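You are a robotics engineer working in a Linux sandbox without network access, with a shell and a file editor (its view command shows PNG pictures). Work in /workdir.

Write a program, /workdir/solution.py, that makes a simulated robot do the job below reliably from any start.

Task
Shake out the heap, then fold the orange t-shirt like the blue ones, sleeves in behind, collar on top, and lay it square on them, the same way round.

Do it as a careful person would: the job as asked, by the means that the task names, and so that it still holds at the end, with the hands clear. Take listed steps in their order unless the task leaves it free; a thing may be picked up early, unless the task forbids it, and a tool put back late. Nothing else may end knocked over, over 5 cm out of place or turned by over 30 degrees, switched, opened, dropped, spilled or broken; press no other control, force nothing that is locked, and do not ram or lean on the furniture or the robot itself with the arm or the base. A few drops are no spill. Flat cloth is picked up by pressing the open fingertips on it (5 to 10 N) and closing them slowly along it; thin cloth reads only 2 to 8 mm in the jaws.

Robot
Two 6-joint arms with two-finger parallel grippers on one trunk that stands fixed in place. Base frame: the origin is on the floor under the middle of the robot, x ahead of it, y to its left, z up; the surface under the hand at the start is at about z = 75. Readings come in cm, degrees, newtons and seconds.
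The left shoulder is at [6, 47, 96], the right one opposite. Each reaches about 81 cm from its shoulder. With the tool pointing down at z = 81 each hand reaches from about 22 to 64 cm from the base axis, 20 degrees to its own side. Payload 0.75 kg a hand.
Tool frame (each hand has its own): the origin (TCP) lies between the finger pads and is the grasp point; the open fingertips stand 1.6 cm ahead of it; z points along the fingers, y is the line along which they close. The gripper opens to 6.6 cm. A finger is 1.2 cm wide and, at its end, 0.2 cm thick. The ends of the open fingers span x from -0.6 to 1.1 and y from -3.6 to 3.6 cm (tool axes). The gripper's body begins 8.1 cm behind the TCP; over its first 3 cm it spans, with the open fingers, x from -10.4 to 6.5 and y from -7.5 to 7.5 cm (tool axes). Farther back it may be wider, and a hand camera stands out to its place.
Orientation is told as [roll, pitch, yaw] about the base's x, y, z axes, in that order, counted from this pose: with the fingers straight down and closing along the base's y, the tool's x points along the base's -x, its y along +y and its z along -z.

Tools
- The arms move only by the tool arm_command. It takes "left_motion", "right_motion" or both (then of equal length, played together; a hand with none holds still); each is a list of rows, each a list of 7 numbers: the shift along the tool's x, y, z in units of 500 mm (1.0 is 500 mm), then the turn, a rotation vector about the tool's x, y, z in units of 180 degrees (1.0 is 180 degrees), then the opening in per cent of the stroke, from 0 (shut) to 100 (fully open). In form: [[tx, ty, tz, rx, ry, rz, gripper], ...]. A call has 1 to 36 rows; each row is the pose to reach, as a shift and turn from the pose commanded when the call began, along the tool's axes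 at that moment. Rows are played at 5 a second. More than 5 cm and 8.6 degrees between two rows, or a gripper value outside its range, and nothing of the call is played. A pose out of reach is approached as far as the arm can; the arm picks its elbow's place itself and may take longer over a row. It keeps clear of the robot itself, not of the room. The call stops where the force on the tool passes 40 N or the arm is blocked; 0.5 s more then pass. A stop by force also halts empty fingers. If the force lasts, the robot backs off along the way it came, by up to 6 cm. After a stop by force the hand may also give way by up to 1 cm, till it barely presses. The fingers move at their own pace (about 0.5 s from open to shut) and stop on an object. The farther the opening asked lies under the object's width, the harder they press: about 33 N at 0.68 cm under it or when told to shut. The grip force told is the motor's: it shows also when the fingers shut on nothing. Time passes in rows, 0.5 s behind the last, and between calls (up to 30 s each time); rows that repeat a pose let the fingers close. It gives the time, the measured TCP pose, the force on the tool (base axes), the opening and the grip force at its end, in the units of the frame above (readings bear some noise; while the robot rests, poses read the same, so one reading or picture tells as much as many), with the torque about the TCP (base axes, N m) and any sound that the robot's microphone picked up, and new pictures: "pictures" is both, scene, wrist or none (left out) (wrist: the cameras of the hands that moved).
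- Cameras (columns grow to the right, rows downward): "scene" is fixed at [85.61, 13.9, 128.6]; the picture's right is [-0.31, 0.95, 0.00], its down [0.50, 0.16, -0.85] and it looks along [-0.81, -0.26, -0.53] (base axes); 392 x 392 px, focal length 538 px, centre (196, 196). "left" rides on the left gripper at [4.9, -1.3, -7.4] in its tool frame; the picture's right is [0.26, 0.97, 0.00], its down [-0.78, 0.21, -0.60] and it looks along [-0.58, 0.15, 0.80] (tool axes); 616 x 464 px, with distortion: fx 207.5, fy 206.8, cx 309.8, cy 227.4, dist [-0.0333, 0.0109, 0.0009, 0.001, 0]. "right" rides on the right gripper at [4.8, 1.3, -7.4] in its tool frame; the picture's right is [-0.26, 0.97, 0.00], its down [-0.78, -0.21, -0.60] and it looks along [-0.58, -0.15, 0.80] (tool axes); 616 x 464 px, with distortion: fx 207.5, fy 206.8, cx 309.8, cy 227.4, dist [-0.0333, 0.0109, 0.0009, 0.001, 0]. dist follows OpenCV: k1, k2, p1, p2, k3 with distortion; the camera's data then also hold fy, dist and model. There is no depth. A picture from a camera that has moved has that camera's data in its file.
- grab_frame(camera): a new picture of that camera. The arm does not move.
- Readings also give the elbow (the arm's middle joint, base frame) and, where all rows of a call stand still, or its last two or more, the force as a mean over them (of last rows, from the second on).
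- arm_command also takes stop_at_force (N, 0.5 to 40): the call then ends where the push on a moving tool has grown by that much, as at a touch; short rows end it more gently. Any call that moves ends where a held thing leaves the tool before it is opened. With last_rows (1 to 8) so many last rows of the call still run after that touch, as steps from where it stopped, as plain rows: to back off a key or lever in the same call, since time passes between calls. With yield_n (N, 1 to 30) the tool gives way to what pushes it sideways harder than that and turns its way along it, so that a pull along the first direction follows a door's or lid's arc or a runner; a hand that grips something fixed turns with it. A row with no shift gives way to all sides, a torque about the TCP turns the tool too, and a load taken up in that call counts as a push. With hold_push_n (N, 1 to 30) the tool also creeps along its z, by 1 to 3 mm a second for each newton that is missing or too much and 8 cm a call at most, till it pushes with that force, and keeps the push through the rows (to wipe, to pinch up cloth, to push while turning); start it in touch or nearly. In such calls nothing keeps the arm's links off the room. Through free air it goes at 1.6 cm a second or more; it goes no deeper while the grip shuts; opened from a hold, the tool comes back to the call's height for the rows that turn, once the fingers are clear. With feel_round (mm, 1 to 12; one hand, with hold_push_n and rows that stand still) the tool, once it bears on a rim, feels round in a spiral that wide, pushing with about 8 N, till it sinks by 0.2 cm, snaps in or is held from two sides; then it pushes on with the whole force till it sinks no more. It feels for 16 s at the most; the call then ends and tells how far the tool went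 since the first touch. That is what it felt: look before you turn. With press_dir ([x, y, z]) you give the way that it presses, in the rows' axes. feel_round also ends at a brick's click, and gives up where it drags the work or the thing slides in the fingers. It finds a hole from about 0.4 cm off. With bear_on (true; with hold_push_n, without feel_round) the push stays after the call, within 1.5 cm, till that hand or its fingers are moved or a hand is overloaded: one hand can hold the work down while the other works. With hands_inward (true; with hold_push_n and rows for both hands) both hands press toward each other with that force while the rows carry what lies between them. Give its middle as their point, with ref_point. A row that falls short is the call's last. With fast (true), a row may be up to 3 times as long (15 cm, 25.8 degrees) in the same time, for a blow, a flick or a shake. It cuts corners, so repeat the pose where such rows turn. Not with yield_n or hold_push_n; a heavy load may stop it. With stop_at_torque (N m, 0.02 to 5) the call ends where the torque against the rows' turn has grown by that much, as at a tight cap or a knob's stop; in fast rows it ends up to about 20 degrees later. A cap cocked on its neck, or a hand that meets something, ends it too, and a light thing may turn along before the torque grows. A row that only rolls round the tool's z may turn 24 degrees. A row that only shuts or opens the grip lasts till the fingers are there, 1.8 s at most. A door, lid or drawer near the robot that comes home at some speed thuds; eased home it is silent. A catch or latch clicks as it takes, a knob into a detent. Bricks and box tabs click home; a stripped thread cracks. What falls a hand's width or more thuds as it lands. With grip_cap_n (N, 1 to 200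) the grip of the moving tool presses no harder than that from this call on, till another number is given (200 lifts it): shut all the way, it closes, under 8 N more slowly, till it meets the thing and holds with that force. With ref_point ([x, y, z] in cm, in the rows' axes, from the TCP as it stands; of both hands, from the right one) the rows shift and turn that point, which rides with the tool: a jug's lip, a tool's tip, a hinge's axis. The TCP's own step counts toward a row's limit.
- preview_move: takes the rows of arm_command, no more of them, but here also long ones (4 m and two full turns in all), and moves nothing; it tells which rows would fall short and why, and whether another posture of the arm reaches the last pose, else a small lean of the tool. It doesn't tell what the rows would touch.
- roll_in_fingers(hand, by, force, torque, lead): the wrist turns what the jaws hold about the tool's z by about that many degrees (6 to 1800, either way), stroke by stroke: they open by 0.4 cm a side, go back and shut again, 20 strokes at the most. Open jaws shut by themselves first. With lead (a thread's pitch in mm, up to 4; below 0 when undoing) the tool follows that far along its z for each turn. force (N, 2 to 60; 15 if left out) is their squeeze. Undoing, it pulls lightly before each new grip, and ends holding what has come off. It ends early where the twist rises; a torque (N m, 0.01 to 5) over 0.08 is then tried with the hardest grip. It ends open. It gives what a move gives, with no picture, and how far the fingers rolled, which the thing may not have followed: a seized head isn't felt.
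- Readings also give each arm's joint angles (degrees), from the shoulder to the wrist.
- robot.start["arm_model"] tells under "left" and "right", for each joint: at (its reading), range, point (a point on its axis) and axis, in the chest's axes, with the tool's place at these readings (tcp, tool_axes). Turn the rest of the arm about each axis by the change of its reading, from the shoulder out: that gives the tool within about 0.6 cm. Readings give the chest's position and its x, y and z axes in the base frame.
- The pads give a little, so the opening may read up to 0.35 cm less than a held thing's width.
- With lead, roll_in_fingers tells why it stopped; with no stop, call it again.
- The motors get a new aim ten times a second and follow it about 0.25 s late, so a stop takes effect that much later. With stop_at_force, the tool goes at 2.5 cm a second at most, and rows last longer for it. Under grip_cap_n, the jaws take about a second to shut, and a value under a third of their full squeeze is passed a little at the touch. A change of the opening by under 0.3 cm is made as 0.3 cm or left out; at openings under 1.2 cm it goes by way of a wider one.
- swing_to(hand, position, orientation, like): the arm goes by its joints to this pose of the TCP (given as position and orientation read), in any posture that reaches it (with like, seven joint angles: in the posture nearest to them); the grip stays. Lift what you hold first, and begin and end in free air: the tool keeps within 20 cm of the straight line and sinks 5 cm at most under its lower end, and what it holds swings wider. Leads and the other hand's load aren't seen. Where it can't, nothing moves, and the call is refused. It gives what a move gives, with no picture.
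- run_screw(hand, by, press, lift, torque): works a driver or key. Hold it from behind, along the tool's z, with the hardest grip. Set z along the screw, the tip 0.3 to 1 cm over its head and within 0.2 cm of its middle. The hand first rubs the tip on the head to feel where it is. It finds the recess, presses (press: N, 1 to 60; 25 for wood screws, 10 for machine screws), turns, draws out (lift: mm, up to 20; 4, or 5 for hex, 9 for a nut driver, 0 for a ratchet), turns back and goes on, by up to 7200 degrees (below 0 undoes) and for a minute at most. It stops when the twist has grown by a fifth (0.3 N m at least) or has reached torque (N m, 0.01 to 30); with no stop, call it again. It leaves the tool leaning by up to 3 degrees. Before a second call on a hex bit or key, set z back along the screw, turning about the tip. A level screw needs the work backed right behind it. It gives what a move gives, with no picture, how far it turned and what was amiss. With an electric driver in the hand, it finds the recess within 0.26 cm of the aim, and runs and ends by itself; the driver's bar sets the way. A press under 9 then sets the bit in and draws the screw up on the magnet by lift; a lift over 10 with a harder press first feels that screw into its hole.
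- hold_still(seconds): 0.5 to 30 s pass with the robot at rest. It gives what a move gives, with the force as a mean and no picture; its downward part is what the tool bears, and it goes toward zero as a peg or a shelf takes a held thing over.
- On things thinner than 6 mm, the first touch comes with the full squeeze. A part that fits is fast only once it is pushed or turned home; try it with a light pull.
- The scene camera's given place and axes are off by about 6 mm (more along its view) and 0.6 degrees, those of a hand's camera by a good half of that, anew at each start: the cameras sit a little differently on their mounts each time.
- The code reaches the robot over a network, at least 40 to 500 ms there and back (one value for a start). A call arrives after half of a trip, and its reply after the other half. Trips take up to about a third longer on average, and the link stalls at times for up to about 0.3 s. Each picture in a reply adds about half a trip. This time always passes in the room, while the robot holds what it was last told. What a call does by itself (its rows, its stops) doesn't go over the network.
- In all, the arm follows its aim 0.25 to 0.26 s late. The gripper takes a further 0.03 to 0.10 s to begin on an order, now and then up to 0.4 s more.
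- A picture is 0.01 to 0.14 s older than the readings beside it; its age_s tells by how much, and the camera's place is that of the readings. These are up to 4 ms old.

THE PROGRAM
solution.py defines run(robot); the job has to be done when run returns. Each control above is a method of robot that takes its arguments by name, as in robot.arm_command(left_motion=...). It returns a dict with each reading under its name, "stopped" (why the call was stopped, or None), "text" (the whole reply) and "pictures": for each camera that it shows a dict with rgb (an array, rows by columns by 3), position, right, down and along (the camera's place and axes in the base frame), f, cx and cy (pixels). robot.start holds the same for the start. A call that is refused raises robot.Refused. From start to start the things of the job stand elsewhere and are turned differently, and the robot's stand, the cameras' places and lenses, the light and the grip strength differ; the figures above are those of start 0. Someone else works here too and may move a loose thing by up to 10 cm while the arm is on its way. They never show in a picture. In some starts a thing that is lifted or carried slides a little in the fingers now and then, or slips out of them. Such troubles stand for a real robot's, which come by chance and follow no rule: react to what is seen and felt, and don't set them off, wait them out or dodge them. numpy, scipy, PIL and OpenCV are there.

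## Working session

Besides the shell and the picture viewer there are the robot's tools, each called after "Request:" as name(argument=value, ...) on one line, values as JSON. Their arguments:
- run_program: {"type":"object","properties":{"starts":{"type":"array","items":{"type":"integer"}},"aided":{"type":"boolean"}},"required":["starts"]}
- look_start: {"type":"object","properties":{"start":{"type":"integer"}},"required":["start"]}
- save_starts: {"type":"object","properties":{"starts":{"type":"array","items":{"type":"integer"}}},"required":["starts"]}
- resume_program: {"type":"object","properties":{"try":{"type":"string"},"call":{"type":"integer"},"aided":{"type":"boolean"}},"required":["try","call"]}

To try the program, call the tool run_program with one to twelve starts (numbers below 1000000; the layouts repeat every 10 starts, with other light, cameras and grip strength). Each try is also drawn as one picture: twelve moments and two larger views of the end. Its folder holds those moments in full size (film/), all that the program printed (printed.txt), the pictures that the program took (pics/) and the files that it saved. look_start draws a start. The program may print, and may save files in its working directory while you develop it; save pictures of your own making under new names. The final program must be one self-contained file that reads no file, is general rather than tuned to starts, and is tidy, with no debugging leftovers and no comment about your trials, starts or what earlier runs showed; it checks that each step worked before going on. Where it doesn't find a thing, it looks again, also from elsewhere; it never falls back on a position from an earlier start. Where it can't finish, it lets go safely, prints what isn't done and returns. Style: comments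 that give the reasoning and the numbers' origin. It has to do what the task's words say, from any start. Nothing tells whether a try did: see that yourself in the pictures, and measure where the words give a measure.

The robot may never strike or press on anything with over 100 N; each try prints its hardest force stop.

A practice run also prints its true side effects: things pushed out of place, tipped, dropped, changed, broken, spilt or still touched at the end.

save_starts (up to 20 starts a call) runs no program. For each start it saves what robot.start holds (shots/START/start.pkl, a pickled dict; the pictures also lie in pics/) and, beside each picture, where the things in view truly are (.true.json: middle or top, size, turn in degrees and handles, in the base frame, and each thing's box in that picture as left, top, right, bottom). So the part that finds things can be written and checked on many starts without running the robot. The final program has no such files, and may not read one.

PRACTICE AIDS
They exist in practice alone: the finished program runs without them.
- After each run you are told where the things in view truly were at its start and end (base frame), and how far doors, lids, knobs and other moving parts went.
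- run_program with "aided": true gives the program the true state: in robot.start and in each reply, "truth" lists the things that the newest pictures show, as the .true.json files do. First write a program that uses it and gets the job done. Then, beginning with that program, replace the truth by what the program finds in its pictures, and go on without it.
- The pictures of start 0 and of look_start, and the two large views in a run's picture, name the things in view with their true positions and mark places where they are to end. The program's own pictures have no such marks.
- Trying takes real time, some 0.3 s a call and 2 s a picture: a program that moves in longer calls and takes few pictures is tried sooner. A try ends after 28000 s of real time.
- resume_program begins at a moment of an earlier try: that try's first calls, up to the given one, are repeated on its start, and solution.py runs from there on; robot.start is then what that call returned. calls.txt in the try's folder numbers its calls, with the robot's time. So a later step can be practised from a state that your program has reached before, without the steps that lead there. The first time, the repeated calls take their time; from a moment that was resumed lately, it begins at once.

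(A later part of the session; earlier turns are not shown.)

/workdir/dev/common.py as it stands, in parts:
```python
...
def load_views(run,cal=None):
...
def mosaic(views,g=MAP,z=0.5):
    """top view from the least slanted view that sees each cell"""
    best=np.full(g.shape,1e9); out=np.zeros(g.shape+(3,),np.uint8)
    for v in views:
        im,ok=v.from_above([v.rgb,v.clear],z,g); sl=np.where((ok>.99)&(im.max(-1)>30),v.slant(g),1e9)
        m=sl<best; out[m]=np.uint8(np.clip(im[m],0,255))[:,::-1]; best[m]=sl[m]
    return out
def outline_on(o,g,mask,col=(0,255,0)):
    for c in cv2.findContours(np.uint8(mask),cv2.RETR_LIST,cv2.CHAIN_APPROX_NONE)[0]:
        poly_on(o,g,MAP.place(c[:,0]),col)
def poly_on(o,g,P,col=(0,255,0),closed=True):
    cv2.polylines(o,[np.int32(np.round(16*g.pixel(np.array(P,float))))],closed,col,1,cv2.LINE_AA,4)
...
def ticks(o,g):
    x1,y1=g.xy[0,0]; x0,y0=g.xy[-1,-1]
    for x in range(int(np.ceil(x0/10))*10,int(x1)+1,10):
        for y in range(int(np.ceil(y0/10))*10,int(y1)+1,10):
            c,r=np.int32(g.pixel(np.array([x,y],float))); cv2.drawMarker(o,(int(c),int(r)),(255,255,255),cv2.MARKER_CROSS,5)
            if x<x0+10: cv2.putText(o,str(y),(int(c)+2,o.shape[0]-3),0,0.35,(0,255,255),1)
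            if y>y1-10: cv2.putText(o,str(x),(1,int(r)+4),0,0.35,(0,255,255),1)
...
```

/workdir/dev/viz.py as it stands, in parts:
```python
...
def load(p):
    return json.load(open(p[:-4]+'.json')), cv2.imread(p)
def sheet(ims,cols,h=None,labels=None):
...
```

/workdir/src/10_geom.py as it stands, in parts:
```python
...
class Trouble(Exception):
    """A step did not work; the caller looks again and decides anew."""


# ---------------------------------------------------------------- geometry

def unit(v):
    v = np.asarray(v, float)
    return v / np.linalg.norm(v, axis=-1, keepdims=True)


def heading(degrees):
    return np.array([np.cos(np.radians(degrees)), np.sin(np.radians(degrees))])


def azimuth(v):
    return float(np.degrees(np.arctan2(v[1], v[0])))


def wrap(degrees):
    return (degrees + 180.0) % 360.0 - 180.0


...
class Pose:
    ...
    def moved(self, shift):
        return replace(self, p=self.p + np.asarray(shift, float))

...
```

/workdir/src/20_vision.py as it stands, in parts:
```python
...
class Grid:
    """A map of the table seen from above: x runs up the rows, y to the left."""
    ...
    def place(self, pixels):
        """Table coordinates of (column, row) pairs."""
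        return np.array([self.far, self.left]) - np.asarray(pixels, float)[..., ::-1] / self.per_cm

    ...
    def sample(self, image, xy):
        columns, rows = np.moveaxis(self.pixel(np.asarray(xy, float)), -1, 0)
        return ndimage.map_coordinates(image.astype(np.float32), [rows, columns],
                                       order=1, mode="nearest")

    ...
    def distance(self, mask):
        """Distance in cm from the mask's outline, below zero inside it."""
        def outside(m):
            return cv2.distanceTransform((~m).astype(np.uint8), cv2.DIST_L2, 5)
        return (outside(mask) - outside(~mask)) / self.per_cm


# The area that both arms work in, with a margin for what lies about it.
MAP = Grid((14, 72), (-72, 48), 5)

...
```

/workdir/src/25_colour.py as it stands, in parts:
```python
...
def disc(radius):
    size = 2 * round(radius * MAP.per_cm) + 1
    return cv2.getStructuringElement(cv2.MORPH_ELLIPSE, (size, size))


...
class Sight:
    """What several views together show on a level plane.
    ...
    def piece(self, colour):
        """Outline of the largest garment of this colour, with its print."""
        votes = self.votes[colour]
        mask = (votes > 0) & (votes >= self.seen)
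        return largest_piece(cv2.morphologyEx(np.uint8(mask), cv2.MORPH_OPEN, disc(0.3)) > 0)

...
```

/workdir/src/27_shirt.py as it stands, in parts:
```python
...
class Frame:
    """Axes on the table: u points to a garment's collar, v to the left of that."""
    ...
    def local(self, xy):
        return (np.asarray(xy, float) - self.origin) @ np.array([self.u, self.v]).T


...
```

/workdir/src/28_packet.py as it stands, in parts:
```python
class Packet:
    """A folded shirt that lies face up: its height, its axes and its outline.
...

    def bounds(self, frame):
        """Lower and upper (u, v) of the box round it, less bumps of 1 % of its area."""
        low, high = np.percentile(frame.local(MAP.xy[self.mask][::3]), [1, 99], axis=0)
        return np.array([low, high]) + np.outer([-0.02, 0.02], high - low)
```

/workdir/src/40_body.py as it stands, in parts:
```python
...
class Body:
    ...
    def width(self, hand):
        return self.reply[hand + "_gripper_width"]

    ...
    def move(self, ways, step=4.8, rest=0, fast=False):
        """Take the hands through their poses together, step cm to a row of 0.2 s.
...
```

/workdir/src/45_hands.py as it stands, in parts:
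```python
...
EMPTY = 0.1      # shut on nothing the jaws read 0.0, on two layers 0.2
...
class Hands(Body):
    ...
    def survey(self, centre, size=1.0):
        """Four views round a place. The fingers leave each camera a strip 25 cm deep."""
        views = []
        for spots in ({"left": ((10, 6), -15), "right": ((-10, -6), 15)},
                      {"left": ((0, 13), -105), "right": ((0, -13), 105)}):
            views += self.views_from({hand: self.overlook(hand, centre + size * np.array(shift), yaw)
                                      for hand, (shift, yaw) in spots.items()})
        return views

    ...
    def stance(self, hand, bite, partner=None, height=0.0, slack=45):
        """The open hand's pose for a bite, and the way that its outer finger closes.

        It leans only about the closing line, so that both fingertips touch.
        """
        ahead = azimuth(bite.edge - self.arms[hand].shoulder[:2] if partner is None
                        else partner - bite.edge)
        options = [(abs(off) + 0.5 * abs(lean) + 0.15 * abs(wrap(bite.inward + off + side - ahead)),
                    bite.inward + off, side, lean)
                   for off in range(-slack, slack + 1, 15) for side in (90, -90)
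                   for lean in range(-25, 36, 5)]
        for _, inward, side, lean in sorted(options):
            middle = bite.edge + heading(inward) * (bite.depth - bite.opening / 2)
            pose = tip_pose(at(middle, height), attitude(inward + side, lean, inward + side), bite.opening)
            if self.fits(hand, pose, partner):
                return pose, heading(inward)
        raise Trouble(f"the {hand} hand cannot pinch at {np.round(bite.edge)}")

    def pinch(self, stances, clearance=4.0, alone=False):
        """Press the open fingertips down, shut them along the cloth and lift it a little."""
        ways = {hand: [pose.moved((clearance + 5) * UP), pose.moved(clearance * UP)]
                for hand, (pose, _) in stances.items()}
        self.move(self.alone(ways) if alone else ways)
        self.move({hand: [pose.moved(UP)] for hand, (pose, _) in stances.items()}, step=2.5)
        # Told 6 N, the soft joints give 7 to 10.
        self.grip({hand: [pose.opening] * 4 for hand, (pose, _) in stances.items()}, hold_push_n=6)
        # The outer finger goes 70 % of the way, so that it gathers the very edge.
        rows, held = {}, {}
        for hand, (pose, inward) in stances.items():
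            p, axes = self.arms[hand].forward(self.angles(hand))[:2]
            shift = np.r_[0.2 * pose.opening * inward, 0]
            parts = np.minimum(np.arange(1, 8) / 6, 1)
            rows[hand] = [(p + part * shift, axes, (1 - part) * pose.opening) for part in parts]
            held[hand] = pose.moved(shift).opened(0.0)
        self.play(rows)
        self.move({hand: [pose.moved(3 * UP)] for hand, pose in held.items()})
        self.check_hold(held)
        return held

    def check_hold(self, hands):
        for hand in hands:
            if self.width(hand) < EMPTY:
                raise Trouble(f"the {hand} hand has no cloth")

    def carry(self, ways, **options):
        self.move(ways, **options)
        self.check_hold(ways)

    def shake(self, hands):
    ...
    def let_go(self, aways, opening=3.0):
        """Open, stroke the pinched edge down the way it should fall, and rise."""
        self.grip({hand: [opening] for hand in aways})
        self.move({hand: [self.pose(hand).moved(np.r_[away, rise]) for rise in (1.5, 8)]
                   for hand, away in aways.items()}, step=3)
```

View /workdir/pics/a.png

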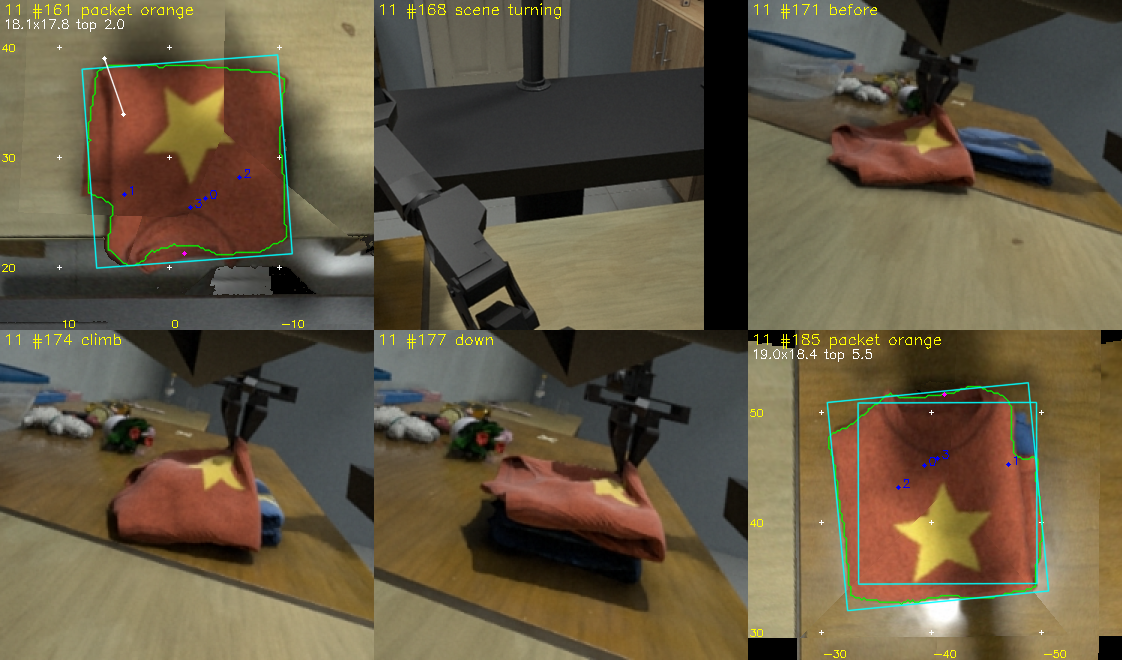

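```bash
cd /workdir; cp -r src src_v1; python - <<'E'
import re
def sub(f,a,b):
    t=open(f).read(); assert t.count(a)==1,(f,a,t.count(a)); open(f,'w').write(t.replace(a,b))
sub('src/10_geom.py','''    """A step did not work; the caller looks again and decides anew."""
''','''    """A step did not work; the caller looks again and decides anew."""


class OutOfReach(Trouble):
    """No pose was found for a pinch; nothing has moved."""


class Missed(Trouble):
    """A pinch came up empty; the cloth lies about as it did."""
''')
sub('src/20_vision.py','MAP = Grid((14, 72), (-72, 48), 5)','MAP = Grid((14, 80), (-72, 48), 5)')
sub('src/45_hands.py','raise Trouble(f"the {hand} hand cannot pinch at','raise OutOfReach(f"the {hand} hand cannot pinch at')
sub('src/45_hands.py','''        self.check_hold(held)
        return held

    def check_hold(self, hands):
        for hand in hands:
            if self.width(hand) < EMPTY:
                raise Trouble(f"the {hand} hand has no cloth")

    def carry(self, ways, **options):
        self.move(ways, **options)
        self.check_hold(ways)
''','''        if not all(self.holds(hand) for hand in held):
            self.let_go({hand: -inward for hand, (_, inward) in stances.items()})
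            raise Missed("a pinch caught no cloth")
        return held

    def holds(self, hand):
        return self.opening[hand] == 0 and self.width(hand) >= EMPTY

    def carry(self, ways, **options):
        self.move(ways, **options)
        if not all(self.holds(hand) for hand in ways):
            raise Trouble("the cloth has slipped out of the fingers")
''')
sub('src/45_hands.py','''        views = []
        for spots in (''','''        views, centre = [], np.clip(centre, (28, -24), (54, 24))
        for spots in (''')
sub('src/28_packet.py','''    def bounds(self, frame):''','''    def corners(self):
        return self.frame.place(self.size / 2 * [[1, 1], [1, -1], [-1, -1], [-1, 1]])

    def gap(self, xy):
        """How far these places lie outside its box; below zero inside it."""
        return (np.abs(self.frame.local(xy)) - self.size / 2).max(-1)

    def bounds(self, frame):''')
E
cat > src/29_tow.py <<'E'


# ---------------------------------------------------------------- towing

class Tow:
    """A way to draw a folded shirt along by a corner of its fold.

    Hung from one hand it would close into a cone. Drawn flat it keeps its shape
    and follows like a trailer, and corner first it rides up the pile's edges as
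    a bow does.
    """

    # A plate drawn at d from its middle turns about a point (d^2 + r^2) / d
    # behind the pinch, r being its radius of gyration: here d = 9 and r = 7.
    AXLE = 14.5

    def __init__(self, packet, pinch):
        self.packet, self.pinch = packet, pinch
        self.lead = azimuth(pinch)

    def axle(self, frame):
        return frame.place(self.pinch - self.AXLE * unit(self.pinch))

    def way(self, goal, first, last, straight):
        """The packet's frames while its axle runs along a Bezier curve and then straight on."""
        start = self.packet.frame
        a, b = heading(start.angle + self.lead), heading(goal.angle + self.lead)
        end = self.axle(goal) - straight * b
        points = np.array([self.axle(start), self.axle(start) + first * a, end - last * b, end])
        t = np.linspace(0, 1, 25)[:, None]
        axles = np.hstack([(1 - t) ** 3, 3 * t * (1 - t) ** 2, 3 * t * t * (1 - t), t ** 3]) @ points
        ahead = np.hstack([(1 - t) ** 2, 2 * t * (1 - t), t * t]) @ np.diff(points, axis=0)
        axles = np.vstack([axles, np.linspace(end, self.axle(goal), 8)[1:]])
        angles = [azimuth(v) - self.lead for v in [*ahead, *[b] * 7]]
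        return [Frame(axle - self.axle(Frame(np.zeros(2), angle)), angle) for axle, angle in zip(axles, angles)]

    def cost(self, frames, room, pile, shoulder):
        """How much a way crowds other things, pulls sideways, or meets the pile askew."""
        rim = self.packet.size / 2 * list(itertools.product((-1, 0, 1), repeat=2))
        rims = np.array([frame.place(rim) for frame in frames])
        pinches = np.array([frame.place(self.pinch) for frame in frames])
        angles = np.array([frame.angle for frame in frames])
        steps = np.linalg.norm(np.diff(pinches, axis=0), axis=1)
        crowded = np.maximum(3 - MAP.sample(room, rims), 0).max(1)
        askew = np.maximum(-pile.gap(rims), 0).max(1) * np.abs(wrap(angles - angles[-1])) / 90
        stretch = np.maximum(np.linalg.norm(pinches - shoulder, axis=1) - 68, 0)
        sideways = np.radians(wrap(np.diff(angles))) * self.AXLE / np.maximum(steps, 1e-3)
        return steps @ (0.3 + 3 * sideways ** 4 + (crowded ** 2 + 2 * askew ** 2 + 0.2 * stretch ** 2)[1:])

    def best_way(self, goal, *scene):
        ways = (self.way(goal, *shape) for shape in
                itertools.product(range(4, 45, 5), range(4, 45, 5), (8, 14, 20, 26)))
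        return min(ways, key=lambda frames: self.cost(frames, *scene))
E
cat dev/common.py; python - <<'E'
import json,glob
for k in range(10):
    T={}
    for f in glob.glob('/workdir/shots/%d/pics/*.true.json'%k):
        for t in json.load(open(f))['things']: T[t['name']+str(round(t['centre'][2]))]=t
    print(k,[(n[:9],[round(c) for c in t['centre'][:2]],t.get('yaw')) for n,t in T.items() if 'blue' in n])
E
```

```text
import glob,pickle,sys,time,os
sys.path.insert(0,'/workdir/dev')
for _f in sorted(glob.glob('/workdir/src/*.py')): exec(compile(open(_f).read(),_f,'exec'))
from viz import sheet, grid as gridlines
np.set_printoptions(precision=2,suppress=True,linewidth=200)
ST0=pickle.load(open('/workdir/shots/0/start.pkl','rb'))
def new_arms(): return {h:Arm(ST0['arm_model'][h],np.array([0,0,96.]),np.eye(3)) for h in HANDS}
def rundir(r):
    if r=='-': return sorted(glob.glob('/workdir/runs/*'))[-1]
    return sorted(glob.glob('/workdir/runs/%s*'%r))[0]
def load_views(run,cal=None):
    d=rundir(run); log=pickle.load(open(d+'/log.pkl','rb')); arms=new_arms()
    for h,e in pickle.load(open(cal or d+'/cal.pkl','rb')).items(): arms[h].errors=e
    V=[]
    for l in log:
        v=None
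        if l['pic']['rgb'].ndim<3: l['pic']['rgb']=cv2.imdecode(l['pic']['rgb'],1)
        if l['cam']!='scene':
            a=arms[l['cam']]; v=View(l['pic'],a,np.radians(l['read'][l['cam']+'_joint angles'])[a.joints]); v.tag=l['tag']; v.cam=l['cam']; v.truth=l['truth']
        V.append(v)
    return V,log
def topview(v,xr,yr,s=12,z=0.4,truth=True):
    g=Grid(xr,yr,s); o=np.uint8(np.clip(v.from_above([v.rgb],z,g)[0],0,255))[...,::-1].copy()
    for x in range(int(np.ceil(xr[0]/5))*5,int(xr[1])+1,5):
        for y in range(int(np.ceil(yr[0]/5))*5,int(yr[1])+1,5):
            c,r=np.int32(g.pixel(np.array([x,y],float))); cv2.drawMarker(o,(int(c),int(r)),(255,255,255),cv2.MARKER_CROSS,7 if (x%10 or y%10) else 13)
            if y%10==0 and x==int(xr[1])//5*5-5: cv2.putText(o,str(y),(int(c)+2,int(r)-4),0,0.45,(0,255,255),1)
            if x%10==0 and y==int(yr[1])//5*5-5: cv2.putText(o,str(x),(int(c)-24,int(r)-2),0,0.45,(0,255,255),1)
    for t in (v.truth or []) if truth else []:
        if 'orange' in t['name'] and 'own_corners' in t:
            for p in t['own_corners']+[t['neck']]: cv2.circle(o,tuple(int(k) for k in g.pixel(np.array(p[:2]))),3,(255,0,0),-1)
    return o
def mosaic(views,g=MAP,z=0.5):
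    """top view from the least slanted view that sees each cell"""
    best=np.full(g.shape,1e9); out=np.zeros(g.shape+(3,),np.uint8)
    for v in views:
        im,ok=v.from_above([v.rgb,v.clear],z,g); sl=np.where((ok>.99)&(im.max(-1)>30),v.slant(g),1e9)
        m=sl<best; out[m]=np.uint8(np.clip(im[m],0,255))[:,::-1]; best[m]=sl[m]
    return out
def outline_on(o,g,mask,col=(0,255,0)):
    for c in cv2.findContours(np.uint8(mask),cv2.RETR_LIST,cv2.CHAIN_APPROX_NONE)[0]:
        poly_on(o,g,MAP.place(c[:,0]),col)
def poly_on(o,g,P,col=(0,255,0),closed=True):
    cv2.polylines(o,[np.int32(np.round(16*g.pixel(np.array(P,float))))],closed,col,1,cv2.LINE_AA,4)
def dot_on(o,g,p,col=(255,0,0),r=3,text=None):
    c=tuple(int(k) for k in np.round(g.pixel(np.array(p[:2],float)))); cv2.circle(o,c,r,col,-1)
    if text: cv2.putText(o,text,(c[0]+4,c[1]),0,0.4,col,1)
def ticks(o,g):
    x1,y1=g.xy[0,0]; x0,y0=g.xy[-1,-1]
    for x in range(int(np.ceil(x0/10))*10,int(x1)+1,10):
        for y in range(int(np.ceil(y0/10))*10,int(y1)+1,10):
            c,r=np.int32(g.pixel(np.array([x,y],float))); cv2.drawMarker(o,(int(c),int(r)),(255,255,255),cv2.MARKER_CROSS,5)
            if x<x0+10: cv2.putText(o,str(y),(int(c)+2,o.shape[0]-3),0,0.35,(0,255,255),1)
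            if y>y1-10: cv2.putText(o,str(x),(1,int(r)+4),0,0.35,(0,255,255),1)
def truth_of(views,key='orange'):
    for v in views[::-1]:
        for t in v.truth or []:
            if key in t['name']: return t
0 [('folded bl', [42, -44], -102.0), ('folded bl', [42, -46], -105.0)]
1 [('folded bl', [43, -42], -88.0), ('folded bl', [42, -43], -91.0)]
2 [('folded bl', [42, -32], -89.0), ('folded bl', [42, -33], -91.0)]
3 [('folded bl', [32, -46], -82.0), ('folded bl', [32, -46], -85.0)]
4 [('folded bl', [38, -47], -85.0), ('folded bl', [38, -48], -88.0)]
5 [('folded bl', [31, -44], -94.0), ('folded bl', [31, -46], -97.0)]
6 [('folded bl', [42, -32], -86.0), ('folded bl', [42, -32], -89.0)]
7 [('folded bl', [38, -41], -79.0), ('folded bl', [38, -42], -82.0)]
8 [('folded bl', [42, -33], -83.0), ('folded bl', [42, -34], -86.0)]
9 [('folded bl', [32, -52], -81.0), ('folded bl', [32, -53], -84.0)]
```

```bash
cd /workdir; cat > dev/t13.py <<'E'
exec(open('/workdir/dev/common.py').read())
piles=[(42,-44.5,-102),(42.7,-41.8,-88),(42,-32,-89),(32,-46,-82),(38,-47,-85),(31,-44,-94),(42,-32,-86),(38,-41,-79),(42,-33,-83),(32,-52,-81)]
ben=[(43,-1),(43,-1),(43,-1),(41,-8),(43,-12),(41,-9),(43,-1),(41,-8),(43,-1),(41,-13)]
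def pk(o,a):
    p=Packet.__new__(Packet); p.frame=Frame(np.array(o,float),a); p.size=np.array([17.6,16.3]); return p
ims=[]
for k in eval(sys.argv[1]):
    f='/workdir/dev/room%d.pkl'%k
    g=Grid((18,80),(-72,22),4.2)
    if not os.path.exists(f):
        V,log=load_views('023_start1%d'%k); V=[v for v in V if v][:12]; S=Sight(V,1.0)
        bare=(S.votes['wood']>0.5*S.seen)&(S.seen>0.3*S.covered)
        free=np.uint8(bare|(MAP.distance(S.piece('orange')|S.piece('blue'))<2.5))
        room=MAP.distance(cv2.morphologyEx(free,cv2.MORPH_CLOSE,disc(0.8))==0)
        pickle.dump((room,mosaic(V,g,1.0)),open(f,'wb'))
    room,o=pickle.load(open(f,'rb')); outline_on(o,g,room>0); ticks(o,g)
    pile=pk(piles[k][:2],piles[k][2]+90)
    for cls,col in ((-1,(255,255,0)),(1,(255,0,255))):
        P=pk(np.array(ben[k])+[cls*9.5,0],90-90*cls); T=Tow(P,-(P.size/2-2.4)); t=time.time()
        W=T.best_way(pile.frame,room,pile,np.array([6,-47.]))
        pin=np.array([f.place(T.pinch) for f in W]); st=np.linalg.norm(np.diff(pin,axis=0),axis=1)
        sw=np.radians(wrap(np.diff([f.angle for f in W])))*T.AXLE/st
        print(k,cls,'cost %.0f len %.0f pull %.0f straight %.0f %.1fs'%(T.cost(W,room,pile,np.array([6,-47.])),st.sum(),np.degrees(np.arcsin(np.abs(sw).max().clip(0,1))),st[-7:].sum(),time.time()-t))
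        poly_on(o,g,pin,col,False)
        for f in W[::8]+W[-1:]: poly_on(o,g,pk(f.origin,f.angle).corners(),tuple(c//2+60 for c in col))
    ims.append(o)
cv2.imwrite('/workdir/pics/a.png',sheet(ims,4,labels=[str(k) for k in eval(sys.argv[1])]))
E
python dev/t13.py "(0,2,3,4,5,7,8,9)"
```

```text
0 -1 cost 177 len 83 pull 67 straight 8 0.4s
0 1 cost 148 len 69 pull 67 straight 8 0.4s
2 -1 cost 173 len 72 pull 56 straight 8 0.4s
2 1 cost 156 len 51 pull 86 straight 8 0.5s
3 -1 cost 85 len 75 pull 57 straight 8 0.4s
3 1 cost 36 len 47 pull 36 straight 8 0.5s
4 -1 cost 78 len 71 pull 50 straight 8 0.5s
4 1 cost 46 len 48 pull 49 straight 8 0.4s
5 -1 cost 83 len 75 pull 49 straight 8 0.5s
5 1 cost 40 len 49 pull 60 straight 8 0.4s
7 -1 cost 73 len 71 pull 56 straight 8 0.4s
7 1 cost 38 len 44 pull 58 straight 8 0.5s
8 -1 cost 119 len 71 pull 52 straight 8 0.5s
8 1 cost 92 len 46 pull 82 straight 8 0.5s
9 -1 cost 72 len 78 pull 55 straight 14 0.5s
9 1 cost 26 len 48 pull 35 straight 8 0.4s
```

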